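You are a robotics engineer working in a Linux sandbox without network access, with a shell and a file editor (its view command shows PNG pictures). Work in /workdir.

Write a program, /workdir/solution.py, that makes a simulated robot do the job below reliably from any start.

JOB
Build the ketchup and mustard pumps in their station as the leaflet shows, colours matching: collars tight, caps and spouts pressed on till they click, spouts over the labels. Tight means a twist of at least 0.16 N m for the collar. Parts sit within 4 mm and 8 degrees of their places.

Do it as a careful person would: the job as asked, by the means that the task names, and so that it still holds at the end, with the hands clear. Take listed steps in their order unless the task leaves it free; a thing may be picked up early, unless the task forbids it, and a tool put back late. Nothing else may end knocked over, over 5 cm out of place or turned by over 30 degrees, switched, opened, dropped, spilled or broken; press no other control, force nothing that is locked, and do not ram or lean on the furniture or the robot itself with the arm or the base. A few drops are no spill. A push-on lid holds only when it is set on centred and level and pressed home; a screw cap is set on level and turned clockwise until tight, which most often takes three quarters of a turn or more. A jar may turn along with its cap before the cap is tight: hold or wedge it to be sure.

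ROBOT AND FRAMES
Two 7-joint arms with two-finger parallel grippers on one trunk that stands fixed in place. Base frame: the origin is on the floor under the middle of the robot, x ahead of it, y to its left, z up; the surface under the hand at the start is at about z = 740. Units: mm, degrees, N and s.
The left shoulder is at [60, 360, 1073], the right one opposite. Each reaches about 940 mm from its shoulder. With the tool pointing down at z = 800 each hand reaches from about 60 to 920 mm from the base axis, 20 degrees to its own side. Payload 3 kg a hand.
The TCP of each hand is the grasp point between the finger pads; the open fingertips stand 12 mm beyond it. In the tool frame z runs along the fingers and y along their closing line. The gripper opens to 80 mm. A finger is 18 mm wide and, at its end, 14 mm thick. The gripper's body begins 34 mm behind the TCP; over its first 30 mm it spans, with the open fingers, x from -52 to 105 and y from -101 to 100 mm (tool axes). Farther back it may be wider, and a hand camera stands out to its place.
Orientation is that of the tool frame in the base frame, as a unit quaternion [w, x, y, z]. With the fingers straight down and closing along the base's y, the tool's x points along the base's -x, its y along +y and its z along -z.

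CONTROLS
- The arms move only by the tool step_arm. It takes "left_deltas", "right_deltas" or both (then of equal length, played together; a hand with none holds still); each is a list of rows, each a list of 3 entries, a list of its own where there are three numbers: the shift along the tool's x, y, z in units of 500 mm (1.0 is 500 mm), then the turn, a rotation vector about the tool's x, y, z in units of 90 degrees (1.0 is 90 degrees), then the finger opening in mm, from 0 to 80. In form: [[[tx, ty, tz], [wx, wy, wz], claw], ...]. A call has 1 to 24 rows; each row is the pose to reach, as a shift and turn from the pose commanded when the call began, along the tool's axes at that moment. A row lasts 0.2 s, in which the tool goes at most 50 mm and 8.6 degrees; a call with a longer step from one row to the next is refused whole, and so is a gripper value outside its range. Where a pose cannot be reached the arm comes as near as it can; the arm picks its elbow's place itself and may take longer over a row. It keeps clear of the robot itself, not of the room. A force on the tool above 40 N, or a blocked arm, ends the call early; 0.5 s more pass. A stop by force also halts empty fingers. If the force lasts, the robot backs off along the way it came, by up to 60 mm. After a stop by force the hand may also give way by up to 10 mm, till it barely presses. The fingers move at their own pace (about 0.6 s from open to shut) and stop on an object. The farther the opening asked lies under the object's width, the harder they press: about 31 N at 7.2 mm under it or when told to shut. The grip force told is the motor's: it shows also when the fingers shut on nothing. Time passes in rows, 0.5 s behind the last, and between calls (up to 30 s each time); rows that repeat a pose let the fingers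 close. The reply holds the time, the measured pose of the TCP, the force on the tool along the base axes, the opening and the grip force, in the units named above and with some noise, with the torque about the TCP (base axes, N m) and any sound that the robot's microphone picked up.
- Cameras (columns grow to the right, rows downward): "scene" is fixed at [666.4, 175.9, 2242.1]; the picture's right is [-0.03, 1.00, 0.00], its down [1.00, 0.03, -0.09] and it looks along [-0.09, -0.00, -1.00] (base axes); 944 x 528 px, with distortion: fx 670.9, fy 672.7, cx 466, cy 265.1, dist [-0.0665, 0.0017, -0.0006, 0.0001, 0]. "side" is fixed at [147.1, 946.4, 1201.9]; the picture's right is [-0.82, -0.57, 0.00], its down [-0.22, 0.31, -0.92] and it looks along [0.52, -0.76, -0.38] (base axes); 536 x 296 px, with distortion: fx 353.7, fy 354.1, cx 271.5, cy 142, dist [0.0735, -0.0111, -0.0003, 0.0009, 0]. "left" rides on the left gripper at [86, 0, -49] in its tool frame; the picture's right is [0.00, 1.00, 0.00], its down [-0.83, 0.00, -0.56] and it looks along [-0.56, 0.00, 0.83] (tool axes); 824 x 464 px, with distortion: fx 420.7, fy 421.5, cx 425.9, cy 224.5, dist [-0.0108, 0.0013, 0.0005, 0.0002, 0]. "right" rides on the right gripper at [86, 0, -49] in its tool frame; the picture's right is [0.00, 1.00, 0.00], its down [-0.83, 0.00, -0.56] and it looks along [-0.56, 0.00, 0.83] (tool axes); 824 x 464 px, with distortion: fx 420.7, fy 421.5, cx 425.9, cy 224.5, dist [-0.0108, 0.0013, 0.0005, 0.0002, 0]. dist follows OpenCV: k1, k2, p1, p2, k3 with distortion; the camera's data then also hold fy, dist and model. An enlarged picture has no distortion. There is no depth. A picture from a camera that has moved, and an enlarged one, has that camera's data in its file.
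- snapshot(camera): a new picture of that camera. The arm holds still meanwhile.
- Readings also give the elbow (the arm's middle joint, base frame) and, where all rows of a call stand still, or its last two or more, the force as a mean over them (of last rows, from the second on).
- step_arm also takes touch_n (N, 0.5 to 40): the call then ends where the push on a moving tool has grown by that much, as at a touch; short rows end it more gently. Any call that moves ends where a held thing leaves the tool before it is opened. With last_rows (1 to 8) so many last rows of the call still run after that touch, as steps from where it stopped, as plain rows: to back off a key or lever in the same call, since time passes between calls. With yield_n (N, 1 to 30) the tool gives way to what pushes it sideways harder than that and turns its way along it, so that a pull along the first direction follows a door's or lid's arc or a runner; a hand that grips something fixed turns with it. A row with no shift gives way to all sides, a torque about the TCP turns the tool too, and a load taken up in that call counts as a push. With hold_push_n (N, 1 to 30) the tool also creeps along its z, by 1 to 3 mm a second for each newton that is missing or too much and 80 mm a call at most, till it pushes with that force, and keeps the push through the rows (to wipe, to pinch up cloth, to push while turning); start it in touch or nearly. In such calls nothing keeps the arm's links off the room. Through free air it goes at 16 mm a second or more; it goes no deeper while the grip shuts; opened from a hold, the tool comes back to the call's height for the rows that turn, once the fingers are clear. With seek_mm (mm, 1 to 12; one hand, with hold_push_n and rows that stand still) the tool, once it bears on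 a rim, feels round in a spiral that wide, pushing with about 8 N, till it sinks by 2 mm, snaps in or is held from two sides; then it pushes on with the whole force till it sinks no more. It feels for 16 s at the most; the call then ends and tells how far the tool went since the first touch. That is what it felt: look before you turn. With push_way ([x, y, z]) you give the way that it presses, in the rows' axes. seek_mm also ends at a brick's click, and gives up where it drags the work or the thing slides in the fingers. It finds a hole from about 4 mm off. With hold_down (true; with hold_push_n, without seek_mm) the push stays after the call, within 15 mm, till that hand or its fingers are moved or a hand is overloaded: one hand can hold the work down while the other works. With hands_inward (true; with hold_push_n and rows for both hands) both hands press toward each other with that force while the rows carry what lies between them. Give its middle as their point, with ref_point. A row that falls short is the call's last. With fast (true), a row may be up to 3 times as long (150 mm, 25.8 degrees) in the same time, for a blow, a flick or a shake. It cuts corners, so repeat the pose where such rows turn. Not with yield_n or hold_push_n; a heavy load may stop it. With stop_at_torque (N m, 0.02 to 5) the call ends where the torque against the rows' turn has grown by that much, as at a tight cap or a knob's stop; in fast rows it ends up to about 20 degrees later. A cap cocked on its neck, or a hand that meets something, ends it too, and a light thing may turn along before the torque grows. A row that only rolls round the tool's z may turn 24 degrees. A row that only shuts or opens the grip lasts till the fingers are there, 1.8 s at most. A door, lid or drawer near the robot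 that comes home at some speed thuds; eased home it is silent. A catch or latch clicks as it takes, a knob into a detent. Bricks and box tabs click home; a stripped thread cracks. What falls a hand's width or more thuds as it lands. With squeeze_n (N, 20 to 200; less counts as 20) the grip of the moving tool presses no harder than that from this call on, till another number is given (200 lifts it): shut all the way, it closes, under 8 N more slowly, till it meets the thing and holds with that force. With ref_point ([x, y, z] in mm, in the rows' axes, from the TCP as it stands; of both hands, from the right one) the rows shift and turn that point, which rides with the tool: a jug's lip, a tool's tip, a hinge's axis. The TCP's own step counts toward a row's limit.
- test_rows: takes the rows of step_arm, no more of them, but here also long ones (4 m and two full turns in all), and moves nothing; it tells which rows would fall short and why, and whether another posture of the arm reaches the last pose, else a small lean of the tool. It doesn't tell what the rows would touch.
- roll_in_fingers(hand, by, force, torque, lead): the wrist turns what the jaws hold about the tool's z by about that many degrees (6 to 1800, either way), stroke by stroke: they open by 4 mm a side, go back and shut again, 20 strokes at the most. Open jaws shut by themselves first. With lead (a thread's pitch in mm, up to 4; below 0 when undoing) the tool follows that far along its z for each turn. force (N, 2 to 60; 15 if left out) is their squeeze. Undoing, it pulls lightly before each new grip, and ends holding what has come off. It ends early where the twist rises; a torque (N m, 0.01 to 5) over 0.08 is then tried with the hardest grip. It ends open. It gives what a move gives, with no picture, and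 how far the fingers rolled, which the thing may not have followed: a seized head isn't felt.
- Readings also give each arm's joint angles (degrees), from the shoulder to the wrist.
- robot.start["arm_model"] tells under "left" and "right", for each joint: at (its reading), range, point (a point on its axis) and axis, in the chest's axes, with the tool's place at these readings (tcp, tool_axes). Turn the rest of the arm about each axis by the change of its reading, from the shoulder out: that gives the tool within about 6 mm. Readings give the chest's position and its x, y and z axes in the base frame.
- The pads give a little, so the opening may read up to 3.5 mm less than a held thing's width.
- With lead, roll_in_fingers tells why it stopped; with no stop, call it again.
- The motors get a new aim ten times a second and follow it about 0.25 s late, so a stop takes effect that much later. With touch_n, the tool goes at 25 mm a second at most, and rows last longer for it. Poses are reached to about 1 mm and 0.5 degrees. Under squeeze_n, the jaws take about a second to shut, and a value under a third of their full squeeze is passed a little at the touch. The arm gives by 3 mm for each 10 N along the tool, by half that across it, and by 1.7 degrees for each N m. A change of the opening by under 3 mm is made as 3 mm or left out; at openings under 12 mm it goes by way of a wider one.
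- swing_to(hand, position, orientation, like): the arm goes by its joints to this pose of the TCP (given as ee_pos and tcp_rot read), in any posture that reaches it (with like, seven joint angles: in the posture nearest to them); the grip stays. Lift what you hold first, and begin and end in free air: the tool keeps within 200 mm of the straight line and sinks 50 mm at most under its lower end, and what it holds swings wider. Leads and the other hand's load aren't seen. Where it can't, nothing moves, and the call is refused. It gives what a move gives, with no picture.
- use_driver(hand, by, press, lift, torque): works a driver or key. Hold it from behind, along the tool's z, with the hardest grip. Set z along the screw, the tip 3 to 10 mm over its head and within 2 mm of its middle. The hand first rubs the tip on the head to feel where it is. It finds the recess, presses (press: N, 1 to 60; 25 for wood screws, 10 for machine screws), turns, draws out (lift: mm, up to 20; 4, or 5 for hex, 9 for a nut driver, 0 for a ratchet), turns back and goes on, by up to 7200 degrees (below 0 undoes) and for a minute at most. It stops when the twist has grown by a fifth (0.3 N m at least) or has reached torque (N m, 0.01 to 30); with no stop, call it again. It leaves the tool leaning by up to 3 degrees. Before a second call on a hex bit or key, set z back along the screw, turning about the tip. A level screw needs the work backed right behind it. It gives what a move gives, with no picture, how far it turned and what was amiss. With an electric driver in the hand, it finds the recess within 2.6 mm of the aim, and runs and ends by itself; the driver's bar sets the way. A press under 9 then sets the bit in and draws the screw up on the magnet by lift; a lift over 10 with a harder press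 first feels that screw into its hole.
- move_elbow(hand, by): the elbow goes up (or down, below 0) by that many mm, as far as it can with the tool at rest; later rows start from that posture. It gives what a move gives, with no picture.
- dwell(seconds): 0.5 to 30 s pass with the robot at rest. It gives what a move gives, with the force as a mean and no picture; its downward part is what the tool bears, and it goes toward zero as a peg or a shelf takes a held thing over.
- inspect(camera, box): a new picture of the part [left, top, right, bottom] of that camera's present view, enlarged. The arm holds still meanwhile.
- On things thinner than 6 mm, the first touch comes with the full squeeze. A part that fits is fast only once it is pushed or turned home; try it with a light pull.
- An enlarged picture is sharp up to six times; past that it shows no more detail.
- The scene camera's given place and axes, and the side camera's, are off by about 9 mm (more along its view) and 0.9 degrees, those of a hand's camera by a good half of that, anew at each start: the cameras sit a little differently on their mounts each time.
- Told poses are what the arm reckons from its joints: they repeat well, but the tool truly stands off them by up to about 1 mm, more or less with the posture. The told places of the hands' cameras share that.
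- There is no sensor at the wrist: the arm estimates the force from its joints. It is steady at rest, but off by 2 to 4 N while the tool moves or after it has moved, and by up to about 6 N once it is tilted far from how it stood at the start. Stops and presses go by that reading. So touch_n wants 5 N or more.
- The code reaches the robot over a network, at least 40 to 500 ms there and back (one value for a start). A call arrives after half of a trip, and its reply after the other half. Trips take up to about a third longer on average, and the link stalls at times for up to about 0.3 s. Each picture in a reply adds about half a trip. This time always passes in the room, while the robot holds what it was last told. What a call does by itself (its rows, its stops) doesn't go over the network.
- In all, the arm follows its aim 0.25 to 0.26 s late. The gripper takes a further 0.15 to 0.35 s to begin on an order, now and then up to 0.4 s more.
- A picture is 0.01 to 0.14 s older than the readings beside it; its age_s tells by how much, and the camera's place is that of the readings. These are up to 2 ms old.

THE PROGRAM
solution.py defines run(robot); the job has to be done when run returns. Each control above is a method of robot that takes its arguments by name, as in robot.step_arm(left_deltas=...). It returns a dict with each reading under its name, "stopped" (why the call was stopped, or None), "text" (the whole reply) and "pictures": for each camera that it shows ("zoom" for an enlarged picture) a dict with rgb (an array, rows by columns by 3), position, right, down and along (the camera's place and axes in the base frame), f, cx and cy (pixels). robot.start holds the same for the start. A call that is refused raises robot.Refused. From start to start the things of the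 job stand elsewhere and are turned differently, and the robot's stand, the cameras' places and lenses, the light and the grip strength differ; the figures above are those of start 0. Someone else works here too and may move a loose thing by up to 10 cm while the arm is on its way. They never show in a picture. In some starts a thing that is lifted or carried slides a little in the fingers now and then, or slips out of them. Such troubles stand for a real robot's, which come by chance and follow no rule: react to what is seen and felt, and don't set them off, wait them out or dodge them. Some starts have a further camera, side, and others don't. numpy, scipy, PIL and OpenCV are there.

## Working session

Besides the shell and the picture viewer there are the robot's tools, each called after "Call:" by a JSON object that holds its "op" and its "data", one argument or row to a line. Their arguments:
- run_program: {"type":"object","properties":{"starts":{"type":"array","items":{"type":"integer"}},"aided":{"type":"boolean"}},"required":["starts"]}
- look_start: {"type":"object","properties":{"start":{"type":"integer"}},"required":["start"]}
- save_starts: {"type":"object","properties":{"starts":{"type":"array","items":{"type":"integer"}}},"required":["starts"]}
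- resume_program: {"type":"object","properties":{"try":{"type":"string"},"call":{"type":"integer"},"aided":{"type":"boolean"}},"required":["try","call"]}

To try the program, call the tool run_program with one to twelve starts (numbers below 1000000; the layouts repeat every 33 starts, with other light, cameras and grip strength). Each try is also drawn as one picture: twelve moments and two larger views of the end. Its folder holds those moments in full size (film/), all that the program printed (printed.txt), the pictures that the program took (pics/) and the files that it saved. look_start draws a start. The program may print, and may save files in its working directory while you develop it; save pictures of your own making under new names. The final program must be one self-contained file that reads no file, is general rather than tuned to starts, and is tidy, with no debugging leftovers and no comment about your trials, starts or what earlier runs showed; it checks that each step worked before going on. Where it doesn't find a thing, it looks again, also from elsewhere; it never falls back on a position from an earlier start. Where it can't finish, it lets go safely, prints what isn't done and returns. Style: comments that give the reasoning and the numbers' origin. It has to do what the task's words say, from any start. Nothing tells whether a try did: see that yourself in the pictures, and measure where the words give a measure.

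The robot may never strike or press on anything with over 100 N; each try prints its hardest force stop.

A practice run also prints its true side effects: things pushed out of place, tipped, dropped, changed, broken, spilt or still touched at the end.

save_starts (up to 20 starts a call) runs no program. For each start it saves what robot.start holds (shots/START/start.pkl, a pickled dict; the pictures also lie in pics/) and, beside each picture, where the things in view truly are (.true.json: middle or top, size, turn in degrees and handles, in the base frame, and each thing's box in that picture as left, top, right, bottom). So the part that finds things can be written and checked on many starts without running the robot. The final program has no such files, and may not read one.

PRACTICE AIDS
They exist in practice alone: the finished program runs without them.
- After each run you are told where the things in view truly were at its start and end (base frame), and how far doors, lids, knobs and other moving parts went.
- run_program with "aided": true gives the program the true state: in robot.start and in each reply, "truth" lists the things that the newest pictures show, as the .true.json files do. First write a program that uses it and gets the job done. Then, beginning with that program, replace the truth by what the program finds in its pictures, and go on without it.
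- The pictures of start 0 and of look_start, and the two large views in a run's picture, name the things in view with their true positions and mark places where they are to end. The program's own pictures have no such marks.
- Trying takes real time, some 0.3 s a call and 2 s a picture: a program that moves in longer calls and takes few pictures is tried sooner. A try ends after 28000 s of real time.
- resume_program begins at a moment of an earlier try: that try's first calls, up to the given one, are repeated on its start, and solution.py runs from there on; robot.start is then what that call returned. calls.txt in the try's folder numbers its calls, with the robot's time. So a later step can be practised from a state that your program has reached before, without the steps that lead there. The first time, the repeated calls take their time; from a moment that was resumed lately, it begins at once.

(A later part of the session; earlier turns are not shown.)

```bash
cd /workdir && cat src/f_fitting.py src/g_finding.py
```

```text
# ----------------------------------------------------------------------------------------------
# Fitting a shape to pictures: its outline is drawn onto the border of its shade.
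# ----------------------------------------------------------------------------------------------


def outline(view, solid, spacing):
    """Points on the solid's silhouette, and the outward directions there in the picture."""
    points, outward, owners, hulls = [], [], [], []
    for k, piece in enumerate(solid.pieces):
        corners = piece.reshape(-1, 3)
        pixels = view.project(corners)[0]
        ring = cv2.convexHull(pixels.astype(np.float32), returnPoints=False)[:, 0]
        corners, pixels = corners[np.r_[ring, ring[0]]], pixels[np.r_[ring, ring[0]]]
        normals = unit(np.diff(pixels, axis=0)[:, ::-1] * [1, -1])
        way = np.r_[0, np.cumsum(np.linalg.norm(np.diff(corners, axis=0), axis=1))]
        steps = np.arange(spacing / 2, way[-1], spacing)
        points.append(np.stack([np.interp(steps, way, column) for column in corners.T], 1))
        outward.append(normals[np.searchsorted(way, steps) - 1])
        owners += [k] * len(steps)
        hulls.append((normals, np.sum(normals * pixels[:-1], 1)))
    points, outward = np.vstack(points), np.vstack(outward)
    pixels, depths = view.project(points)
    beside = pixels + outward * (view.K[0, 0] / np.maximum(depths, 1))[:, None]
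    covered = [((beside @ normals.T - offsets).max(1) < 0) & (np.array(owners) != k) for k, (normals, offsets) in enumerate(hulls)]
    keep = ~np.any(covered, 0) & view.covers(pixels) & (depths > 20)
    return points[keep], outward[keep]


def borders(view, shade, points, outward, reach):
    """For each point the border of the shade within `reach` mm: a plane through the eye, and how clear it is."""
    pixels, depths = view.project(points)
    per_mm = view.K[0, 0] / depths[:, None]
    step = np.maximum(reach * per_mm / 10, 0.5)
    offsets = np.arange(-13, 14)
    line = lookup(view.shade(shade, points[0]), pixels[:, None] + (offsets * step)[..., None] * outward[:, None]) / 255
    # A border is a fall of the shade over six steps; of two borders the nearer one counts for more.
    fall = line[:, :-6] - line[:, 6:]
    best = np.argmax(fall * np.exp(-(offsets[3:-3] * step / per_mm / reach) ** 2), 1)[:, None]
    drops = np.take_along_axis(np.maximum(-np.diff(line), 0), best + np.arange(6), 1) + 1e-6
    found = offsets[0] + best + 0.5 + (drops @ np.arange(6) / drops.sum(1))[:, None]
    planes = np.c_[outward, -np.sum(outward * (pixels + found * step * outward), 1)] @ view.P
    return planes / np.linalg.norm(planes[:, :3], axis=1, keepdims=True), ramp(np.take_along_axis(fall, best, 1)[:, 0], 0.15, 0.5)


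def leeway(shifts, turns, frame=np.eye(4)):
    """How far a pose may be off, in mm along and degrees about the frame's axes, as weights."""
    weights = np.zeros((6, 6))
    weights[:3, :3] = frame[:3, :3].T / np.broadcast_to(shifts, 3)[:, None]
    weights[3:, 3:] = frame[:3, :3].T / np.radians(np.broadcast_to(turns, 3))[:, None]
    return weights


def fit(kind, shade, T, views, weights, reaches=(8, 5, 3, 2), known=Solid()):
    """The pose near T that suits the views best, and the share of its outline that the views confirm."""
    first, share, backdrop = T, 0.0, known.only(shade)
    spacing = np.ptp(np.r_[kind.shown.low, kind.shown.high], axis=0).max() / 20
    views = [view for view in views if view.covers(view.project(apply(T, kind.middle))[0], -0.2 * view.size[1])]
    for reach in reaches:
        shown, steel, sights = kind.shown.at(T), kind.steel.at(T), []
        for view in views:
            points, outward = outline(view, shown, spacing)
            if len(points):
                # No border shows behind other things, nor in front of those of the same shade.
                clear = ~(view.hands.hides(view.eye, points, 1.5) | known.hides(view.eye, points, -0.5) | steel.hides(view.eye, points, 1)
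                          | backdrop.hides(view.eye, 3 * points - 2 * view.eye, 1))
                if clear.sum() > 3:
                    sights.append((view, apply(inverse(T), points[clear]), outward[clear]))
        if not sights:
            return first, 0.0
        own = np.vstack([points for _, points, _ in sights])
        for _ in range(2):
            planes, clarity = map(np.concatenate, zip(*(borders(view, shade, apply(T, points), outward, reach) for view, points, outward in sights)))
            for _ in range(3):
                points, centre = apply(T, own), apply(T, kind.middle)
                errors = np.sum(planes[:, :3] * points, 1) + planes[:, 3]
                # Neighbouring points err alike, so each is trusted to 1 mm only; strays count less and less.
                trust = np.sqrt(clarity) / (1 + (errors / (0.4 * reach)) ** 2)
                A = np.c_[planes[:, :3], np.cross(points - centre, planes[:, :3])] * trust[:, None]
                gone = np.r_[centre - apply(first, kind.middle), rotation_vector(T @ inverse(first))]
                change = -np.linalg.solve(A.T @ A + weights.T @ weights, A.T @ (trust * errors) + weights.T @ weights @ gone)
                T = shift(centre + change[:3]) @ twist(change[3:]) @ shift(-centre) @ T
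        share = np.sum(clarity * ramp(-np.abs(errors), -1.8, -0.8)) / (len(errors) + 10)
    return T, share


def rested(kind, T, doubt):
    """A fitted pose as the part can rest: upright if it leans by no more than the doubt, and not in the table."""
    if angle_between(T[:3, 2], Z * np.sign(T[2, 2])) < doubt:
        T = aligned(T @ shift(kind.middle), Z * np.sign(T[2, 2])) @ shift(-kind.middle)
    # A part that seems to dip in by more than a fit's error hangs over the table's edge.
    dip = TABLE - apply(T, kind.skin)[:, 2].min()
    return up(T, dip) if 0 < dip < 4 else T


def marks_seen(kind, shade, T, views, known):
    """From 1 if the part's bare marks show as gaps in its shade, to -1 if the shade covers them."""
    marks, shown, values = apply(T, kind.marks), kind.shown.at(T), []
    for view in views:
        pixels = view.project(marks)[0]
        beyond = marks + 150 * unit(marks - view.eye)
        telling = view.covers(pixels) & shown.hides(view.eye, beyond, -1) & ~(shown + view.hands + known).hides(view.eye, marks)
        # Little light gets into a hole.
        usual = np.percentile(lookup(view.rgb, view.project(apply(T, kind.skin))[0][None])[0].max(1), 70)
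        lit = ramp(lookup(view.rgb, pixels[None])[0].max(1) / (usual + 1), 0.35, 0.6)
        values.append((1 - lit * lookup(view.shade(shade, marks[0]), pixels[None])[0] / 127)[telling])
    return np.concatenate(values).sum() / (sum(map(len, values)) + len(marks))


def roundness(views, centres, known):
    """How sharp a border runs round a ball at each of these places, which lie close together.

    A polished ball has no shade of its own. On a rack its outline shows; on the table, the line on which it
    mirrors the horizon. Soft shadows change as much just outside such a line as across it.
    """
    scores, middle = [np.zeros(len(centres))], centres.mean(0)
    for view in views:
        sight = unit(view.eye - middle)
        for line in circle(np.zeros(3), sight, 7), 7 * unit(sight + circle(np.zeros(3), Z, 1)):
            clear = in_sight(view, middle + line, known)
            if clear.sum() > 20:
                step = max(0.6, np.linalg.norm(middle - view.eye) / view.K[0, 0]) * unit(line - line.mean(0))
                inner, outer, far = (lookup(view.rgb, view.project(centres[:, None] + (line + k * step)[clear])[0]) for k in (-1, 1, 3))
                contrast = np.abs(inner - outer).sum(-1) - np.abs(outer - far).sum(-1)
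                scores.append(np.clip(contrast / (outer.sum(-1) + 60) / 0.15, -0.3, 1).mean(1))
    return np.sum(scores, 0) / max(len(scores) - 1, 2)


def in_sight(view, points, known):
    return view.covers(view.project(points)[0], 12) & ~view.hands.hides(view.eye, points, 2) & ~known.hides(view.eye, points, -1)


def glints(views, centre, known):
    """For each view that has the place in sight, how surely a lamp glints there: a white spot that is brighter
    than all on a ring of 3.5 mm round it. Edges, corners and tubes have none."""
    found = []
    for view in views:
        if in_sight(view, centre[None] + 4 * Z, known)[0]:
            ring = circle(np.zeros(3), centre - view.eye, 1)
            spots = centre + np.mgrid[-4.5:4.6:0.5, -4.5:4.6:0.5].reshape(2, -1).T @ ring[[0, 8]]
            white = lookup(view.rgb, view.project(spots[:, None] + np.vstack([np.zeros(3), 3.5 * ring]))[0]).min(-1)
            found.append(ramp(np.max((white[:, 0] - white[:, 1:].max(1)) / (white[:, 0] + 20)), 0.02, 0.15))
    return found


def fit_ball(centre, views, known, reach):
    """The best place for a ball on the same level, and a score of its roundness and glints: 0.5 to 0.8 for a ball."""
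    for span in reach, reach / 6:
        centres = centre + np.mgrid[-1:1:17j, -1:1:17j, 0:1].reshape(3, -1).T * span
        scores = roundness(views, centres, known)
        centre = centres[np.argmax(scores)]
    seen = glints(views, centre, known)
    return shift(centre), np.sqrt(max(scores.max(), 0) * sum(seen) / (len(seen) + 1))
# ----------------------------------------------------------------------------------------------
# Finding things without a guess.
# ----------------------------------------------------------------------------------------------


def match_drawing(layer, grid, points, signs, yaws):
    """The place and yaw at which the layer is brightest under the drawing's points of sign +1 and darkest
    under those of sign -1, and that contrast."""
    weights = signs / np.where(signs > 0, np.sum(signs > 0), np.sum(signs < 0))
    half = int(np.linalg.norm(points, axis=1).max() / grid.cell) + 1
    soft = np.pad(cv2.GaussianBlur(layer, (0, 0), 4 / grid.cell), half)
    trials = []
    for yaw in yaws:
        stencil = np.zeros((2 * half + 1,) * 2, np.float32)
        np.add.at(stencil, tuple(np.round(points @ turn(Z, yaw)[:2, :2].T / grid.cell).astype(int).T + half), weights)
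        _, value, _, cell = cv2.minMaxLoc(cv2.matchTemplate(soft, stencil, cv2.TM_CCORR))
        trials.append((value, *grid.places(cell[::-1]), yaw))

    def contrast(guess):
        cells = (points @ turn(Z, guess[2])[:2, :2].T + guess[:2] - grid.low[:2]) / grid.cell
        return map_coordinates(layer, cells.T, order=1) @ weights

    guess = np.array(max(trials)[1:])
    best = minimize(lambda g: -contrast(g), guess, method="Nelder-Mead",
                    options=dict(initial_simplex=guess + np.vstack([np.zeros(3), np.diag([3, 3, 1.5])]), xatol=0.02))
    return shift(*best.x[:2], grid.low[2]) @ turn(Z, best.x[2]), -best.fun


def frames(*rectangles):
    """Points round rectangles that are given by x and y range, sign last; and each point's sign."""
    lines = [evenly(box(x, y, (0, 0))[0, [0, 1, 2, 3, 0], :2], 3) for x, y, _ in rectangles]
    return np.vstack(lines), np.repeat([r[2] for r in rectangles], [len(line) for line in lines])


def level(views, shade, low, high, z, cell=2, known=Solid()):
    """One level of votes, and its grid."""
    grid = Grid((*low[:2], z), (*high[:2], z), cell)
    return grid.vote(views, shade, known)[..., 0], grid


def find_station(views, low, high):
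    """The station by the outer edge of its top, turned so that the labels fit; None if it doesn't show."""
    drawing = frames(((-132, 132), (-62, 62), 1), ((-140, 140), (-70, 70), -1), ((-100, -32), (-34, 34), -1), ((32, 100), (-34, 34), -1))
    T, contrast = match_drawing(*level(views, "edge", low, high, STATION_TOP, 1.5), *drawing, range(0, 180, 3))

    def labels_seen(T):
        seen = 0
        for colour, x in WELLS.items():
            points = apply(T, np.mgrid[x - 35:x + 35:8j, -62:-61, -55:-30:4j].reshape(3, -1).T)
            for view in views:
                pixels = view.project(points)[0]
                if apply(inverse(T), view.eye)[1] < -62:
                    seen += np.sum(lookup(view.shade(colour, points[0]), pixels[None])[0] * view.covers(pixels))
        return seen

    return max(T, T @ turn(Z, 180), key=labels_seen) if contrast > 0.25 else None


def find_furniture(views, low, high):
    """The table's extent, and the solid of the table and all that stands on and round it for good.

    The racks and the leaflet stand out against the table's blue. A can and a pan take up its far
    corners, and there may be a wall behind any edge but the near one.
    """
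    blue, grid = level(views, "blue", low, high, TABLE)
    labels = cv2.connectedComponents(cv2.morphologyEx((blue > 0.5).astype(np.uint8), cv2.MORPH_OPEN, np.ones((3, 3))))[1]
    top = grid.places(np.argwhere(np.isin(labels, np.flatnonzero(np.bincount(labels.flat) > 2000)[1:])))
    low, high = np.percentile(top, [0.2, 99.8], axis=0)

    def footprint(z, length, width, x, y):
        blue, grid = level(views, "blue", (x[0], y[0]), (x[1], y[1]), z)
        drawing = frames(*(((-length / 2 - d, length / 2 + d), (-width / 2 - d, width / 2 + d), np.sign(d)) for d in (-40, -8, -2, 2, 8)))
        return match_drawing(blue, grid, *drawing, range(-45, 45, 3))[0]

    rack = [RACK_PLATE, *RACK_FITTINGS]
    furniture = LEAFLET.at(footprint(TABLE, 192, 420, (high[0] - 300, high[0]), (low[1], high[1])))
    for side, y in (1, (0, high[1])), (-1, (low[1], 50)):
        furniture += Solid(*(piece * [1, side, 1] for piece in rack)).at(footprint(RACK_TOP, 280, 240, (low[0], high[0] - 150), y))
    far = (high[0] - 190, high[0])
    return low, high, furniture + Solid(box((low[0] - 5, 2000), (-2000, 2000), (0, TABLE)),
                                        box(far, (low[1], low[1] + 200), (TABLE, TABLE + 160)),
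                                        box(far, (high[1] - 235, high[1]), (TABLE, TABLE + 110)),
                                        box((high[0], 2000), (-2000, 2000), (0, 2000)),
                                        box((low[0], 2000), (-2000, low[1] - 10), (0, 2000)),
                                        box((low[0], 2000), (high[1] + 10, 2000), (0, TABLE + 200)))


def guesses(kind, votes, grid, count):
    """Different poses in which the kind fills voted cells and has empty ones round it: the best upright
    one, then the best of any turn."""
    # The votes are compared with the part's own cells, both blurred so that a rough turn will do.
    own = Grid(kind.shown.low.min(0) - 12, kind.shown.high.max(0) + 12, grid.cell)
    places = own.places(np.argwhere(np.ones(own.shape)))
    ideal = gaussian_filter(ramp(-kind.shown.distances(places), -2, 2).reshape(own.shape), 1.2).ravel()
    chance = ideal * np.linalg.norm(places - kind.middle, axis=1) ** (3 if kind is BODY else 1.5)
    sample = np.random.default_rng(0).choice(len(places), 100, replace=False, p=chance / chance.sum())
    places, ideal = places[sample], ideal[sample, None].astype(np.float32)
    margin = 100 // grid.cell
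    blurred = np.pad(gaussian_filter(ramp(votes, 0.55, 0.85), 1.2), margin)
    strides = np.array(blurred.strides) // blurred.itemsize
    cells = np.argwhere(votes > 0.65)
    crowding = gaussian_filter(votes * (votes > 0.65), (25 if kind is BODY else 3) / grid.cell, mode="constant")[tuple(cells.T)]
    cells = cells[np.argsort(-crowding)[:4000:4 if kind is BODY else 3]]
    # Directions spread evenly over the sphere by the golden angle; the body's plate is alike on both sides.
    ups = 300 if kind is BODY else 100
    tilts = [np.eye(4)] + [turn(Z, 137.5 * k) @ turn(Y, np.degrees(np.arccos(1 - (2 * k + 1) / ups))) for k in range(ups)]
    turns = [tilt @ turn(Z, spin) @ shift(-kind.middle) for tilt in tilts[:ups // 2 if kind is BODY else None] for spin in kind.spins]
    starts, scores = (cells + margin) @ strides, []
    for R in turns:
        excess = blurred.ravel()[starts + (np.round(apply(R, places) / grid.cell).astype(int) @ strides)[:, None]] - ideal
        # Where few views meet, the votes are fatter than the part; too little weighs more than too much.
        scores.append(np.exp(-np.mean(np.maximum(0.3 * excess, -excess) ** 2, 0) / np.mean(ideal ** 2)))
    scores, chosen = np.array(scores), []
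    tips = np.array([apply(R, [kind.middle + 30 * Z, kind.shown.pieces[-1].mean((0, 1))]) for R in turns])
    while len(chosen) < count and scores.any():
        among = scores if chosen else scores[:len(kind.spins)]
        r, c = np.unravel_index(np.argmax(among), among.shape)
        chosen.append(shift(grid.places(cells[c])) @ turns[r])
        close = np.linalg.norm(cells - cells[c], axis=1) * grid.cell < 20
        scores[:, close] *= np.where(np.linalg.norm(tips - tips[r], axis=2).max(1) < 15, 0, 0.95)[:, None]
    return chosen


def right_way_round(kind, shade, T, views, known):
    """Of the poses that have nearly this outline, the one whose marks show best; and its share."""
    rivals = [fit(kind, shade, T @ other, views, leeway(30, 40), (6, 4, 3, 2), known) for other in (np.eye(4), *kind.alike)]

    def likelihood(T, share):
        # Parts lie upside down only after a fall.
        return share + (0.4 * marks_seen(kind, shade, T, views, known) + 0.03 * T[2, 2]) * bool(kind.alike) - (not has_room(kind, T, known))

    return max(rivals, key=lambda rival: likelihood(*rival))


def has_room(kind, T, known):
    """Whether the pose leaves all else in peace, within the errors of a far view."""
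    cores = np.array([piece.mean((0, 1)) for piece in kind.solid.pieces])
    return known.distances(apply(T, cores)).min() > -1 and known.distances(apply(T, kind.skin)).min() > -6


def find_parts(wanted, shade, views, grid, known):
    """Poses for the wanted kinds of one shade, as far as they show: triples of kind, pose and share.

    A small part fits into the cells of a larger one, so each round takes its finds out of the votes.
    """
    wanted, found = list(wanted), []
    for least in (0.5, 0.42, 0.35) if shade == "steel" else (0.78, 0.65, 0.5):
        if not wanted:
            break
        votes = grid.vote(views, shade, known)
        cells = np.argwhere(votes > 0.3)
        votes[tuple(cells[distances_in_lots(known, grid.places(cells)) < 2].T)] = 0
        trials = [(kind, *fit(kind, shade, T, views, leeway(30, 40), (20, 20, 14, 8, 5, 3) if kind is BODY else (10, 8, 5, 3), known))
                  for kind in dict.fromkeys(wanted) for T in guesses(kind, votes, grid, 5)]
        # Most parts stand upright, and a squat one may have been fitted on its side.
        trials += [(kind, *fit(kind, shade, shift(apply(T, kind.middle) - kind.middle), views, leeway(30, 10), (6, 4, 3), known))
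                   for kind, T, share in trials if kind in (COLLAR, CAP) and share > 0.5 and T[2, 2] < 0.98]
        for kind, T, share in sorted(trials, key=lambda trial: -trial[2]):
            if kind in wanted and share > least - 0.1 and known.distances(apply(T, [kind.middle]))[0] > 0:
                T, share = right_way_round(kind, shade, T, views, known)
                if share > least and has_room(kind, T, known):
                    wanted.remove(kind)
                    found.append((kind, T, share))
                    known += kind.solid.at(T, shade)
    return found


def distances_in_lots(solid, points):
    return np.concatenate([np.zeros(0)] + [solid.distances(points[k:k + 2000]) for k in range(0, len(points), 2000)])


def find_balls(count, views, low, high, known):
    """Poses and scores of balls that rest on the table, a rack, the station or a pump's plate."""
    trials = []
    for floor in TABLE, RACK_TOP, STATION_TOP, STATION_TOP + 5:
        edges, grid = level(views, "edge", low, high, floor + 7, 2, known)
        blobs = cv2.GaussianBlur(edges, (0, 0), 2) - cv2.GaussianBlur(edges, (0, 0), 6)
        peaks = grid.places(np.argwhere((blobs == cv2.dilate(blobs, np.ones((5, 5)))) & (blobs > 0.08)))
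        for x, y in peaks:
            centre = np.array([x, y, floor + 7])
            above, below = known.distances(np.array([centre, centre - 9 * Z]))
            if above > 4 and below < 0:
                trials.append(fit_ball(centre, views, known, 7))
    found = []
    for T, score in sorted(trials, key=lambda trial: -trial[1]):
        if len(found) < count and score > 0.35 and known.distances(T[None, :3, 3])[0] > 5:
            found.append((BALL, T, score))
            known += BALL.solid.at(T)
    return found
```

```bash
cd /workdir && cat src/h_calibration.py src/i_arm.py src/j_cell.py
```

```text
# ----------------------------------------------------------------------------------------------
# Calibration. The hand cameras sit some 5 mm and half a degree off their told places, and the tools
# 1 mm; the fits of the job want less than 1 mm in all.
# ----------------------------------------------------------------------------------------------

# The black pads' outline with the fingers open, in the tool frame: the tip's edge and the outer edge
# on the camera's side, each point with the direction that leads off the pad.
PAD_POINTS = np.array([[9, side * y, z] for side in (1, -1) for y, z in
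                       [(y, 9.95) for y in (42, 44, 46)] + [(49.3, z) for z in (0, 3, 6)]])
PAD_OUTWARD = np.array([way for side in (1, -1) for way in [Z] * 3 + [side * Y] * 3])


def matched_spots(views):
    """Pixels that show the same spot in two views (SIFT, ratio test): both view numbers and both pixels."""
    spots = []
    for view in views:
        grey = cv2.cvtColor(view.rgb, cv2.COLOR_RGB2GRAY)
        points, looks = cv2.SIFT_create(1200, contrastThreshold=0.02, enable_precise_upscale=True).detectAndCompute(
            grey, view.blank(np.ones_like(grey), view.hands, 30))
        spots.append((np.array([[*p.pt, 1] for p in points]), looks))
    matches = []
    for i, (pixels, looks) in enumerate(spots):
        for j, (others, other_looks) in enumerate(spots[:i]):
            if min(len(pixels), len(others)) > 2 and np.linalg.norm(views[i].eye - views[j].eye) > 40:
                unlike = np.sum(looks ** 2, 1)[:, None] + np.sum(other_looks ** 2, 1) - 2 * looks @ other_looks.T
                best, second = np.partition(unlike, 1, axis=1)[:, :2].T
                # The 80 best of each pair, or the leaflet's views would outweigh all others.
                matches += [(i, j, pixels[k], others[np.argmin(unlike[k])]) for k in np.argsort(best / second)[:80] if best[k] < 0.55 * second[k]]
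    return [np.array(column) for column in zip(*matches)]


def calibrate(arms, views):
    """Finds each camera's place on its mount and the offsets of each arm's joints: with these, the lines of
    sight to one spot meet, and the open fingers show where they are."""
    first, second, a, b = matched_spots(views)
    owner = np.array([arms.index(view.arm) for view in views])
    postures, told, on_mount = (np.array([getattr(view, name) for view in views]) for name in ("posture", "told_tool", "on_mount"))
    lenses = np.linalg.inv([view.K for view in views])

    # Each arm has 13 errors: the mount's shift (mm) and turn (1/300 radians), and the joints' offsets.
    def cameras(errors):
        return np.array([CAMERA @ twist(e[3:6] / 300, e[:3]) for e in errors.reshape(2, 13)])

    def misses(errors):
        T = told @ cameras(errors)[owner] @ on_mount
        for k, arm in enumerate(arms):
            T[owner == k] = arm.chain.drift(postures[owner == k], errors.reshape(2, 13)[k, 6:]) @ T[owner == k]
        M = T[:, :3, :3] @ lenses
        one, other, base = unit(rotated(M[first], a)), unit(rotated(M[second], b)), unit(T[first, :3, 3] - T[second, :3, 3])
        spread = np.sqrt(np.sum(np.cross(one, base) ** 2 + np.cross(other, base) ** 2, 1))
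        return views[0].K[0, 0] * np.sum(np.cross(one, other) * base, 1) / spread

    def residuals(errors):
        # A mm at the pads is five pixels; strays count little. The mounts are expected within 5 mm,
        # the joints within 1 milliradian.
        at_pads = 5 * np.sum((pads @ inverse(cameras(errors)[owner])) * np.c_[PAD_POINTS, np.ones(len(PAD_POINTS))], -1)
        seen = np.r_[misses(errors), at_pads.ravel()]
        return np.r_[np.sign(seen) * scale * np.sqrt(np.log1p((seen / scale) ** 2)), errors * np.tile([0.1] * 6 + [0.7] * 7, 2)]

    errors, pads = np.zeros(26), np.zeros((len(views), len(PAD_POINTS), 4))
    for scale in 8, 3, 1.5, 1, 0.5:
        keep = np.abs(misses(errors)) < 5 * scale
        first, second, a, b = first[keep], second[keep], a[keep], b[keep]
        errors = least_squares(residuals, errors, ftol=1e-3).x
        for arm, camera, own in zip(arms, cameras(errors), errors.reshape(2, 13)):
            arm.camera, arm.offsets = camera, own[6:]
        for k, view in enumerate(views):
            view.place()
            points = apply(view.tool, PAD_POINTS)
            outward = unit(view.project(apply(view.tool, PAD_POINTS + PAD_OUTWARD))[0] - view.project(points)[0])
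            planes, clarity = borders(view, "dark", points, outward, 3)
            pads[k] = planes @ view.tool @ view.arm.camera * clarity[:, None] * (scale < 8)
# ----------------------------------------------------------------------------------------------
# An arm: its readings, its moves, and the room that it needs.
# ----------------------------------------------------------------------------------------------

# Swings begin and end with the TCP this high. They may sink by 50 mm, a held part hangs up to 95 mm
# lower, and a finished pump stands 180 mm above the table.
CRUISE = TABLE + 300
HAND_SKIN = HAND.skin(7)


class Setback(Exception):
    """Something went wrong that a new look and a new try may mend."""


@lru_cache(None)
def finger_skin(opening):
    return fingers(opening).skin(3.5)


def clearance(solid, T, opening, thinnings=(14, 1)):
    """The room between the solid and a hand at T, up to 6 mm. The hand's body is known 2 mm less well than its fingers."""
    for thinning in thinnings:
        room = min(solid.distances(apply(T, finger_skin(opening)[::thinning]), 6).min(),
                   solid.distances(apply(T, HAND_SKIN[::thinning]), 8).min() - 2)
        if room < -2:
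            break
    return room


class Arm:
    def __init__(self, cell, side):
        self.cell, self.side, self.chain = cell, side, Chain(cell.robot.start, side)
        self.outward = 1 if side == "left" else -1
        self.rest = leaning([340, 400 * self.outward, CRUISE + 80], 0, 0)
        self.camera, self.offsets, self.opening = CAMERA, np.zeros(7), 80

    def reading(self, name):
        return np.array(self.cell.reading[f"{self.side}_{name}"])

    @property
    def told(self):
        return pose(Rotation.from_quat(np.roll(self.reading("tcp_rot"), -1)).as_matrix(), self.reading("ee_pos"))

    @property
    def tool(self):
        return self.chain.drift(self.posture, self.offsets) @ self.told

    @property
    def posture(self):
        return np.radians(self.reading("joint angles"))

    @property
    def gap(self):
        return float(self.reading("finger_gap"))

    @property
    def load(self):
        return next((part for part in self.cell.parts if part.holder is self), None)

    @property
    def other(self):
        return next(arm for arm in self.cell.arms if arm is not self)

    def hand(self):
        return (HAND + fingers(self.gap)).at(self.tool)

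    def solid(self):
        """The hand and the arm from the elbow on as a pipe."""
        spine = self.chain.spine(self.posture)
        return self.hand() + Solid(*pipe(spine[[0, 3]], 65), *pipe(spine[3:], 65), *pipe(apply(self.tool, [-290 * Z, -150 * Z]), 55))

    def has_room(self, q, solid, margin):
        """Whether hand, load, wrist and elbow keep that far from the solid in this posture."""
        skin = [HAND_SKIN[::5], finger_skin(self.opening)[::5]] + ([apply(self.load.place, self.load.kind.skin)] if self.load else [])
        # The links are 60 mm thick round their joints.
        return (solid.distances(apply(self.chain.forward(q)[0], np.vstack(skin)), margin).min() >= margin
                and solid.distances(self.chain.spine(q), margin + 60).min() >= margin + 60)

    def postures(self, T, solid):
        """A few different postures for T. The robot finds no way out of some with the wrist bent backward."""
        options = self.chain.postures(T)
        options = options[np.argsort(self.chain.strain(options) + 1.5 * (options[:, 5] < np.radians(12)))]
        chosen = []
        for q in options[:40]:
            if len(chosen) < 3 and all(np.abs(q - p).max() > 0.3 for p in chosen) and solid.distances(self.chain.spine(q), 80).min() >= 80:
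                chosen.append(q)
        return chosen

    def reach(self, ways, solid):
        """For ways of poses that start alike: a posture from which the arm can follow them all, and the one
        at the end of the first way; None if there is none."""
        for q in self.postures(ways[0][0], solid) if self.chain.overreach(np.concatenate(ways)).max() < 0 else []:
            followed = []
            for way in ways:
                poses = [T for A, B in zip(way, way[1:]) for T in between(A, B, 60, 20)]
                followed.append(self.chain.follow(q, poses))
                if len(followed[-1]) < len(poses):
                    break
            else:
                return q, followed[0][-1]
        return None

    def call(self, control, **arguments):
        """Calls a control and keeps its readings; a lost load or a bump is a setback."""
        reply = self.cell.reading = getattr(self.cell.robot, control)(**arguments)
        stopped = reply["stopped"] or ""
        self.cell.sounds += " ".join(re.findall(r"heard:.*", reply["text"]))
        log(self.side, control, self.tool[:3, 3], "F", self.reading("force"), "M", self.reading("ft_torque") * 100, "gap", self.gap, stopped, *re.findall(r"(?m)^(?!left_|right_|chest|time|stopped|left joints|right joints).+", reply["text"]))
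        for arm in self.cell.arms:
            # A held thing reads up to 3.5 mm under its width.
            part = arm.load
            if part and (arm.gap < part.width - 5 or arm is self and "left the tool" in stopped):
                part.lose()
                raise Setback(f"the {part} slipped out of the {arm.side} hand")
        if "limit" in stopped or "block" in stopped:
            raise Setback(f"the {self.side} arm met something")
        return stopped

    def play(self, poses, **options):
        """Goes through the poses, a row each. Gives the reason if it was stopped on the way."""
        for k in range(0, len(poses), 24):
            steps = [inverse(self.tool) @ T for T in poses[k:k + 24]]
            rows = [[(D[:3, 3] / 500).tolist(), (rotation_vector(D) / (np.pi / 2)).tolist(), float(self.opening)] for D in steps]
            stopped = self.call("step_arm", **{f"{self.side}_deltas": rows}, **options)
            if stopped:
                return stopped
        return ""

    def move(self, *way, step=40, **options):
        """Goes in straight lines through the poses, in rows of `step` mm and 7 degrees at most."""
        stopped = self.play([T for A, B in zip([self.tool, *way], way) for T in between(A, B, step, 7)], **options)
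        if not stopped and "touch_n" not in options and apart(self.tool, way[-1])[0] > 15:
            raise Setback(f"the {self.side} arm fell short")
        return stopped

    def set_fingers(self, opening):
        self.opening = opening
        self.play([self.tool] * 2)

    def press(self, newtons, **options):
        """Pushes straight down with this force for two seconds."""
        self.play([self.tool] * 10, hold_push_n=newtons, push_way=(-self.tool[2, :3]).tolist(), **options)

    def way_out(self, T, clear):
        """From T by way of `clear` up to the height for swings, drawn in where the arm would stretch up there."""
        # The wrist lies 210 mm behind the TCP, and is at ease within 700 mm of the shoulder.
        inward = (self.chain.points[0] - back(clear, 210)[:3, 3]) * [1, 1, 0]
        pull = max(0, np.linalg.norm(inward) - 700) * unit(inward)
        return [T, clear, shift(pull) @ up(clear, max(CRUISE - clear[2, 3], 1))]

    def rise(self):
        """Up to the height for swings. The first 110 mm go straight up: that lifts a body out of its rack."""
        T = self.tool
        if T[2, 3] < CRUISE - 30:
            self.move(*self.way_out(T, up(T, min(110, CRUISE - 10 - T[2, 3])))[1:])

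    def park(self):
        if apart(self.tool, self.rest)[0] > 30:
            self.swing(self.rest, beside_other=True)

    def swing(self, T, like=None, beside_other=False):
        """Through free air to T. The other arm makes room unless it is meant to be near."""
        self.rise()
        line = np.linspace(self.tool[:3, 3], T[:3, 3], 8)
        if not beside_other and self.other.solid().distances(np.vstack([line, line + 200 * Z]), 260).min() < 260:
            self.other.park()
        solid = self.cell.solid(self.load) + self.other.solid()
        ends = ([] if like is None else [like]) + self.postures(T, solid)
        # The robot's joints take the straight way, if that is clear of the robot itself. Where that way isn't
        # clear of the room, or is refused, a stop higher up or nearer the arm's own side may help.
        for stop in None, up(T, CRUISE + 90 - T[2, 3]), leaning([480, 250 * self.outward, CRUISE + 100], 0, 0), self.rest:
            stops = [[]] if stop is None else [[q] for q in self.postures(stop, solid)[:2]]
            for route in ([*first, end] for end in ends for first in stops):
                path = np.vstack([np.linspace(a, b, 12)[1:-1] for a, b in zip([self.posture, *route], route)])
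                if all(self.has_room(q, solid, 15) for q in path):
                    with suppress(self.cell.robot.Refused):
                        for aim, q in zip([stop, T][-len(route):], route):
                            self.call("swing_to", hand=self.side, position=aim[:3, 3].tolist(), like=np.degrees(q).tolist(),
                                      orientation=np.roll(Rotation.from_matrix(aim[:3, :3]).as_quat(), 1).tolist())
                        return
        raise Setback(f"the {self.side} arm finds no way")

    def look(self):
        """A picture of this hand's camera, once the arm is at rest: it follows its aim late."""
        self.call("dwell", seconds=0.5)
        picture = self.cell.robot.snapshot(camera=self.side)["pictures"][self.side]
        return View(picture, self, fingers(self.gap).at(self.tool) + self.other.solid())
# ----------------------------------------------------------------------------------------------
# The work cell: what is where, and the looks that find it out.
# ----------------------------------------------------------------------------------------------

# Tool poses for the left arm's survey (x, y, z, azimuth, lean, roll); the right arm's are their mirror images.
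# The first three show the leaflet, whose print serves the calibration. The others were chosen so that each
# spot of the table is seen from several sides, past the racks and the station.
SURVEY = [(690, 60, 1100, 0, -45, -45), (690, 60, 1100, 0, -30, 0), (690, 60, 1100, 0, -45, 45),
          (650, 110, 1050, 90, 0, 0), (450, 150, 1050, 0, 0, 0), (450, 350, 1050, 0, -15, 0), (450, 440, 1130, 0, 0, 0),
          (590, 440, 1050, -45, 0, 0), (660, 150, 1050, -90, -15, 0), (800, 440, 1090, -135, 0, 0),
          (800, 440, 1050, -180, 15, 0), (800, 150, 1130, -180, 15, 0), (660, 150, 1130, -180, 30, 0)]
# No hand gets down to the table farther ahead than this.
FARTHEST = 965


def aimed(place, azimuth, lean):
    """The leaning tool pose, at the height for swings, whose camera looks at the place."""
    camera = leaning((0, 0, CRUISE), azimuth, lean) @ CAMERA
    seen = camera[:3, 3] + camera[:3, 2] * (place[2] - camera[2, 3]) / camera[2, 2]
    return leaning(place - seen + CRUISE * Z, azimuth, lean)


class Part:
    def __init__(self, kind, shade):
        self.kind, self.shade, self.built = kind, shade, False
        # The place is the pose in the holder's tool frame, or in the base frame; None while the part is missing.
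        self.place, self.holder, self.width, self.last_seen = None, None, 0, None
        # Tool poses with which a pick or an insertion went wrong.
        self.failures = []

    def __str__(self):
        return f"{self.shade} {self.kind.name}"

    @property
    def pose(self):
        return self.place if self.holder is None else self.holder.tool @ self.place

    @pose.setter
    def pose(self, T):
        self.place = T if self.holder is None else inverse(self.holder.tool) @ T

    def lose(self):
        self.place, self.holder, self.built, self.last_seen = None, None, False, self.pose[:3, 3]


class Cell:
    def __init__(self, robot):
        self.robot, self.reading, self.sounds = robot, robot.start, ""
        self.arms = [Arm(self, side) for side in ("left", "right")]
        self.parts = [Part(kind, colour) for kind in (BODY, SPOUT, PLUNGER, COLLAR, CAP) for colour in COLOURS]
        self.parts += [Part(kind, "steel") for kind in [SPRING] * 2 + [BALL] * 4]
        self.room, self.station = Solid(box((0, 2000), (-2000, 2000), (0, TABLE))), None
        self.tour_offsets = cycle([(0, 25, 0), (-50, -30, 0), (30, 60, 30)])
        # The part of the table to search; the first survey narrows it down.
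        self.low, self.high = np.array([350, -850]), np.array([1250, 900])

    def part(self, kind, colour):
        return next(part for part in self.parts if part.kind is kind and part.shade == colour)

    def solid(self, *without):
        """All that is known, but for the given parts."""
        solid = self.room if self.station is None else self.room + STATION.at(self.station)
        return sum((part.kind.solid.at(part.pose, part.shade) for part in self.parts if part.pose is not None and part not in without), solid)

    def move_station(self, motion):
        self.station = motion @ self.station
        for part in self.parts:
            if part.built:
                part.pose = motion @ part.pose

    def views_from(self, arm, poses):
        views = []
        for T in poses:
            with suppress(Setback):
                arm.swing(T)
                views.append(arm.look())
        return views

    def tour(self):
        """Views of the whole table; each tour takes them from slightly other places."""
        offset = next(self.tour_offsets)
        return [view for arm in self.arms for view in self.views_from(
            arm, [leaning(np.add([x, arm.outward * y, z], offset), arm.outward * azimuth, lean) @ turn(Z, arm.outward * roll)
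                  for x, y, z, azimuth, lean, roll in SURVEY])]

    def survey(self, views):
        """Calibrates with the views of a tour, and finds all things in them."""
        calibrate(self.arms, views)
        self.low, self.high, self.room = find_furniture(views, self.low, self.high)
        self.high[0] = min(self.high[0], FARTHEST)
        self.station = find_station(views, self.low, self.high)
        self.identify(views, self.low, self.high)

    def identify(self, views, low, high):
        """Seeks the missing parts between these corners. Large kinds come first: they hide the small ones."""
        grid = Grid((*(low - 40), TABLE + 2), (*high, TABLE + (180 if any(part.built for part in self.parts) else 140)), 4)
        for kinds in [BODY], [SPOUT, PLUNGER, COLLAR, CAP], [SPRING], [BALL]:
            for shade in *COLOURS, "steel":
                missing = [part for part in self.parts if part.pose is None and part.kind in kinds and part.shade == shade]
                if missing:
                    finds = (find_balls(len(missing), views, low, high, self.solid()) if BALL in kinds else
                             find_parts([part.kind for part in missing], shade, views, grid, self.solid()))
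                    for kind, T, share in finds:
                        # A round part is spun till its x is level: so is then a grasp of azimuth 0 or 90.
                        T = T @ turn(Z, heading(T[2]) + 90) if kind.round else T
                        next(part for part in missing if part.kind is kind and part.pose is None).pose = rested(kind, T, 8)
                        log("found", shade, kind.name, T[:3, 3], T[:3, 2] * 100, round(share, 2), truth(kind, T))

    def measure(self, part, views):
        """Refits a part in close views; it is missing if they don't show it."""
        kind, known = part.kind, self.solid(part)
        if kind is BALL:
            T, share = fit_ball(part.pose[:3, 3], views, known, 6)
        else:
            T, share = fit(kind, part.shade, part.pose, views, leeway(4, 8), (10, 6, 3, 2), known)
        log("measured", part, T[:3, 3], round(share, 2), "moved", *np.round(apart(T, part.pose), 1), truth(kind, T))
        if share < (0.25 if part.shade == "steel" else 0.45):
            if part.holder is None:
                part.lose()
            raise Setback(f"the {part} isn't where it was")
        part.pose = T if part.holder else rested(kind, T, 4)

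    def measure_pump(self, colour, views):
        """Refits a pump's plate, and with it the station. The plate is level, at a known height."""
        body = self.part(BODY, colour)
        T, share = fit(BODY, colour, body.pose, views, leeway((10, 10, 0.4), (0.1, 0.1, 5)), (10, 6, 3, 2), self.solid(body))
        log("pump", colour, T[:3, 3], round(share, 2), "moved", T[:3, 3] - body.pose[:3, 3], round(apart(T, body.pose)[1], 1), truth(BODY, T))
        if share < 0.45:
            raise Setback(f"the {colour} pump isn't where it was")
        self.move_station(T @ inverse(body.pose))

    def views_round(self, place):
        """Views of a place from all sides that the nearest empty hand can get to."""
        arm = min(self.arms, key=lambda arm: (arm.load is not None, -arm.outward * place[1]))
        poses = []
        for azimuth in np.arange(75, -226, -60) * arm.outward:
            options = [aimed([*place[:2], TABLE], azimuth, lean) for lean in (0, 15, 30, 45, -15)]
            poses += [T for T in options if arm.postures(T, self.solid())][:1]
        return self.views_from(arm, poses)

    def search(self, part):
        """Looks for a missing part: round the place where it was last, then on tours over the whole table."""
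        if part.last_seen is not None:
            place = np.clip(part.last_seen[:2], self.low, self.high)
            self.identify(self.views_round(place), np.maximum(place - 200, self.low), np.minimum(place + 200, self.high))
        if part.pose is None:
            self.identify(self.tour(), self.low, self.high)
        if part.pose is None:
            raise Setback(f"the {part} is nowhere to be seen")
```

```bash
cd /workdir && cat src/j_steps.py src/k_planning.py
```

```text
# ----------------------------------------------------------------------------------------------
# The leaflet's steps.
# ----------------------------------------------------------------------------------------------

# A part waits this far above its entry while the hand looks at the pump.
HOVER = 20
# The plunger's rod ends this high above the plate.
ROD_TOP = 67


class Step:
    """A kind's place on one pump. Heights are those of the part's origin above the plate's top.

    entry: where it would strike if it were off centre; release: where the hand lets go; seat: where it ends.
    """

    def __init__(self, colour, name, kind, axis, entry, release, seat):
        self.colour, self.name, self.kind, self.axis = colour, f"{colour} pump's {name}", kind, axis
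        self.entry, self.release, self.seat = entry, release, seat
        self.part, self.turned = None, 0

    def frame(self, cell):
        body = cell.part(BODY, self.colour)
        return (body.pose if body.built else cell.station @ shift(WELLS[self.colour], 0, 5)) @ self.axis


def leaflet_steps():
    # The fingertips reach up to 8 mm past a ball's middle; a spring is guided once 30 mm of it are in the barrel.
    steps = [("body", BODY, np.eye(4), 85, 0, 0),
             ("barrel ball", BALL, BARREL, NECK + 10, NECK + 10, -77),
             ("spring", SPRING, BARREL, NECK + 35, NECK + 5, -43),
             ("plunger", PLUNGER, BARREL, NECK, -8, -8),
             ("collar", COLLAR, BARREL, ROD_TOP, 16, 12),
             ("cap", CAP, BARREL, ROD_TOP, 55, 55),
             ("outlet ball", BALL, OUTLET, NECK + 10, NECK + 10, 7),
             ("spout", SPOUT, OUTLET, NECK, 3.5, 3.5)]
    return [Step(colour, *step) for step in steps for colour in COLOURS]
# ----------------------------------------------------------------------------------------------
# Planning: by which hand and grasp a part is taken, handed over and put in.
# Costs have no unit: 1 is a clear drawback, such as a lean of 55 degrees.
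# ----------------------------------------------------------------------------------------------

# The fingers open this much wider than a part to take it, and to let it go.
TAKING, LETTING = 9, 7
# The hand looks at a part from these distances on its way in.
FAR_LOOK, NEAR_LOOK = 130, 55
HAND_OVER_COST = 6


class Plan(SimpleNamespace):
    """The outcome of a search."""


def cheapest(trials):
    """Best-first search. A trial is a first cost and a generator, which yields a further cost after each of
    its ever dearer checks (infinite if that fails), and last its plan. Each check passed earns a head start,
    so that the search doesn't weigh all that is nearly as good."""
    heap = [(cost, k, cost, trial) for k, (cost, trial) in enumerate(trials) if cost < np.inf]
    heapq.heapify(heap)
    while heap:
        rank, k, cost, trial = heapq.heappop(heap)
        outcome = next(trial)
        if isinstance(outcome, Plan):
            outcome.cost = cost
            return outcome
        if outcome < np.inf:
            heapq.heappush(heap, (rank + outcome - 0.06, k, cost + outcome, trial))
    return None


def crowding(solid, poses, opening, least=0.8):
    """The cost of a hand's poses that come within 5 mm of the solid; infinite under the least room."""
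    room = 5
    for T in poses:
        room = min(room, clearance(solid, T, opening))
        if room < least:
            return np.inf
    return 2 * (1 - room / 5) ** 2


def lean_of(T):
    return np.degrees(np.arccos(np.clip(-T[..., 2, 2], -1, 1)))


def awkwardness(arm, T, failures):
    """The costs of tool poses that lean, turn the camera from the robot, lie far over or have failed before."""
    cost = (lean_of(T) / 55) ** 2 + 0.05 * (1 + T[..., 0, 0]) + np.maximum(0, 50 - arm.outward * T[..., 1, 3]) / 400
    for failed in failures:
        cost = cost + 2 * (np.abs(T - failed) / [0.6, 0.6, 0.6, 30] < 1).all((-1, -2))
    return np.where(arm.chain.overreach(T) < 0, cost, np.inf)


def reaching(arm, ways, solid):
    """The cost of the posture for these ways, and the posture at the first way's end."""
    postures = arm.reach(ways, solid)
    return (np.inf, None) if postures is None else (max(0, arm.chain.strain(postures[0]) - 0.8) / 2, postures[1])


class Grasp:
    """A tool pose in a part's frame. On a round part, the grasps of a family differ only by their azimuth."""

    def __init__(self, kind, tool, width, cost=0.0, family=None):
        self.kind, self.tool, self.width, self.cost, self.family = kind, tool, width, cost, family or self

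    @cached_property
    def fit_cost(self):
        """Whether the hand comes in and shuts without touching the part elsewhere."""
        if self.family is not self:
            return self.family.fit_cost
        if clearance(self.kind.solid, self.tool, self.width + 3) < 0.3:
            return np.inf
        return crowding(self.kind.solid, (back(self.tool, mm) for mm in (0, 15, 35)), self.width + TAKING) / 2


def grasp_across(kind, grip, azimuth, lean, height, x, z):
    """The grasp across a round place that has its axis' point of that height at (x, z) on the pads."""
    at, width, low, high = grip
    tool = leaning((*at, height), azimuth, lean) @ shift(-x, 0, -z)
    # The pads span 8 mm to either side, and from 7 mm behind the TCP to 10 mm beyond it. A long line of
    # contact through their middle holds best, and near the part's middle.
    x, _, z = apply(inverse(tool), np.linspace((*at, low), (*at, high), int(high - low) + 1)).T
    touching = np.sum((np.abs(x) <= 8) & (z >= -7) & (z <= 10))
    return Grasp(kind, tool, width, max(0, 1 - touching / 15) + np.hypot(x, z / 2).min() / 12 + abs(height - kind.middle[2]) / 150)


@lru_cache(None)
def grasps(kind):
    """An even choice of the kind's grasps, and their tool poses as one array."""
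    found = []
    for grip in kind.grips:
        at, _, low, high = grip
        turns = [turn(Z, azimuth, (*at, 0)) for azimuth in range(15, 360, 15)]
        for height in np.linspace(low + 2.5, high - 2.5, int(np.sqrt(high - low - 4))):
            for lean in range(-60, 61, 6) if kind is BALL else range(-180, 180, 15):
                for x, z in (0, 0), (0, 4), (0, 7.5), (-5.5, 7.5), (5.5, 7.5):
                    first = grasp_across(kind, grip, 0, lean, height, x, z)
                    found += [first] + [Grasp(kind, T @ first.tool, first.width, first.cost, first if kind.round else None) for T in turns]
    return found, np.array([grasp.tool for grasp in found])


def way_in(T):
    """Poses on the way to a grasp and away from it with the part."""
    return [*(back(T, mm) for mm in (15, 35, 60, 95, FAR_LOOK)), *(up(T, mm) for mm in (25, 60, 110))]


class Planner:
    """Plans for one part and one step, with the things as they stand now."""

    def __init__(self, cell, part, step):
        self.cell, self.part, self.step, self.kind = cell, part, step, part.kind
        self.solid, self.goal = cell.solid(part), step.frame(cell) @ shift(0, 0, step.release)
        self.placings = {}

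    def upright(self, tool):
        """The grasp as it counts for putting the part in: a spring goes in with the longer end down."""
        return turn(X, 180) @ tool if self.kind is SPRING and tool[2, 3] < 0 else tool

    def choices(self, grasp):
        """The tool poses, in the frame of the part's place, that come to the same for the part."""
        tools = [self.upright(grasp.tool)]
        if self.kind is BALL:
            tools = [leaning((0, 0, 0), 0, lean) @ shift(-inverse(grasp.tool)[:3, 3]) for lean in (0, -15, 15, -30, 30)]
        return np.concatenate([pose(spin(Z, np.radians(range(0, 360, 15) if self.kind.round else [0]))) @ tool for tool in tools])

    def least_placing_cost(self, grasp):
        return 0 if self.kind is BALL else min((lean_of(self.upright(grasp.tool)) / 55) ** 2, HAND_OVER_COST)

    def placing(self, arm, grasp):
        """How this hand can put the part in, if it can: the tool's pose in the place's frame, and the way there."""
        def trial(tool):
            T, opening, fall = self.goal @ tool, grasp.width + LETTING, self.step.entry + HOVER - self.step.release
            yield crowding(self.solid, [T], opening)
            yield crowding(self.solid, [*(up(T, mm) for mm in np.arange(15, fall + 30, 20)), *(back(T, mm) for mm in (15, 40, 80))], opening)
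            cost, posture = reaching(arm, ways := [arm.way_out(T, up(T, fall)), arm.way_out(T, back(T, NEAR_LOOK))], self.solid)
            yield cost
            yield Plan(tool=tool, gate=ways[0][-1], posture=posture)

        if (arm, grasp.family) not in self.placings:
            tools = self.choices(grasp)
            costs = np.where(lean_of(tools) < 100, awkwardness(arm, self.goal @ tools, self.part.failures), np.inf)
            self.placings[arm, grasp.family] = cheapest(zip(costs, map(trial, tools)))
        return self.placings[arm, grasp.family]

    def picking(self):
        """The hand and grasp for the part where it lies; best such that the same hand can put it in."""
        def trial(arm, grasp, T, least):
            opening = grasp.width + TAKING
            # The ground's height is well known: it is enough to miss it.
            yield np.inf if clearance(self.solid, T, opening) < least else crowding(self.solid, [up(T, 4)], opening, least) + grasp.fit_cost
            placing = self.placing(arm, grasp)
            yield min(placing.cost if placing else np.inf, HAND_OVER_COST) - self.least_placing_cost(grasp)
            yield crowding(self.solid, way_in(T), opening, least)
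            cost, posture = reaching(arm, ways := [arm.way_out(T, back(T, FAR_LOOK)), arm.way_out(T, up(T, 110))], self.solid)
            yield cost
            yield 0 if placing or self.meeting(arm, grasp, self.placeable) else HAND_OVER_COST
            yield Plan(arm=arm, grasp=grasp, gate=ways[0][-1], posture=posture, least=least)

        def among(choice, tools, least):
            # Most grasps fail plainly, with the hand from below or a fingertip in the table.
            tools = self.part.pose @ tools
            tips = tools[:, 2, 3] + 12 * tools[:, 2, 2] - 9 * np.abs(tools[:, 2, 0]) - 23 * np.abs(tools[:, 2, 1])
            possible = np.flatnonzero((lean_of(tools) < 80) & (tips > TABLE + least))
            return cheapest((cost + choice[k].cost + self.least_placing_cost(choice[k]), trial(arm, choice[k], tools[k], least))
                            for arm in self.cell.arms for k, cost in zip(possible, awkwardness(arm, tools[possible], self.part.failures)))

        # In a tight corner the 2 mm that clearance() keeps round the hand's body are given up: it comes in by touch.
        return among(*grasps(self.kind), 0.8) or among(*self.roomiest_grasps(), -2)

    def roomiest_grasps(self):
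        """Grasps between those of the even choice that leave the hand the most room."""
        def shortage(numbers, grip, arm):
            grasp = grasp_across(self.kind, grip, *numbers)
            T, opening = self.part.pose @ grasp.tool, grasp.width + TAKING
            room = min(clearance(self.solid, P, opening, (3,)) for P in (T, back(T, 30), up(T, 40)))
            fingertips = self.solid.distances(apply(T, finger_skin(opening))).min()
            return (max(0, 1 - fingertips) + max(0, 1 - clearance(self.kind.solid, grasp.tool, opening, (3,))) - room
                    + max(0, arm.chain.overreach(T) + 1) / 2)

        found = []
        for arm, grip in product(self.cell.arms, self.kind.grips):
            bounds = [(-180, 180), (-180, 180), (grip[2] + 2.5, grip[3] - 2.499), (-6, 6), (0, 8)]
            best = differential_evolution(shortage, bounds, args=(grip, arm), popsize=12, maxiter=50, tol=0, polish=False, seed=len(self.part.failures))
            found += [grasp_across(self.kind, grip, *numbers) for numbers in best.population]
        return found, np.array([grasp.tool for grasp in found])

    @cached_property
    def placeable(self):
        """The grasps with which the hand has room at the part's place."""
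        @lru_cache(None)
        def has_room(family):
            return any(clearance(self.solid, self.goal @ tool, family.width + LETTING) > 0.8 for tool in self.choices(family)[::2]) and family.fit_cost < np.inf

        return [grasp for grasp in grasps(self.kind)[0] if self.least_placing_cost(grasp) < 1 and has_room(grasp.family)]

    def handing_over(self, giver, held):
        """A hand-over after which the part can be put in, or else handed back to be put in."""
        return self.meeting(giver, held, self.placeable) or self.meeting(giver, held, grasps(self.kind)[0])

    def meeting(self, giver, held, choice):
        """The other hand's grasp out of this choice, and where it takes the part over."""
        def trial(grasp):
            yield crowding(hand, (back(grasp.tool, mm) for mm in (0, 15, 35, 70)), grasp.width + TAKING)
            yield grasp.fit_cost
            yield crowding((HAND + fingers(grasp.width)).at(grasp.tool), (back(held.tool, mm) for mm in (15, 35, 70)), held.width + LETTING)
            sequel = self.placing(giver.other, grasp) if choice is self.placeable else self.meeting(giver.other, grasp, self.placeable)
            yield sequel.cost if sequel else np.inf
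            place = self.meeting_place(giver, held, grasp)
            yield 0 if place else np.inf
            yield Plan(**vars(place), grasp=grasp)

        hand = (HAND + fingers(held.width) + fingers(held.width + LETTING)).at(held.tool)
        # The wrists are too thick to meet at less than 70 degrees.
        return cheapest((grasp.cost, trial(grasp)) for grasp in choice if grasp.tool[:3, 2] @ held.tool[:3, 2] < 0.34)

    def meeting_place(self, giver, held, grasp):
        """A pose of the part in which both hands come from their own sides, and from above or behind."""
        def trial(T):
            given, taken = T @ held.tool, T @ grasp.tool
            yield crowding(self.solid, [up(given, -30), up(taken, -30)], 80)
            cost, giving = reaching(giver, [[given, given], [given, back(given, FAR_LOOK)]], self.solid)
            yield cost
            cost, taking = reaching(giver.other, [[taken, back(taken, FAR_LOOK)]], self.solid)
            yield cost
            yield Plan(pose=T, giving=giving, taking=taking)

        across = unit(grasp.tool[:3, 2] - held.tool[:3, 2]) * giver.outward
        ahead = unit(grasp.tool[:3, 2] + held.tool[:3, 2] + 0.01 * held.tool[:3, 0])
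        frame = pose(Rotation.from_matrix(np.array([np.cross(across, ahead), across, ahead]).T).as_matrix(), held.tool[:3, 3])
        return cheapest((abs(pitch - 150) / 100 + abs(yaw) / 60 + abs(roll) / 60,
                         trial(shift(620, 0, CRUISE) @ turn(Z, yaw) @ turn(X, roll) @ turn(Y, pitch) @ inverse(frame)))
                        for pitch, yaw, roll in product((90, 120, 150, 180), (0, -30, 30), (0, -25, 25)))
```

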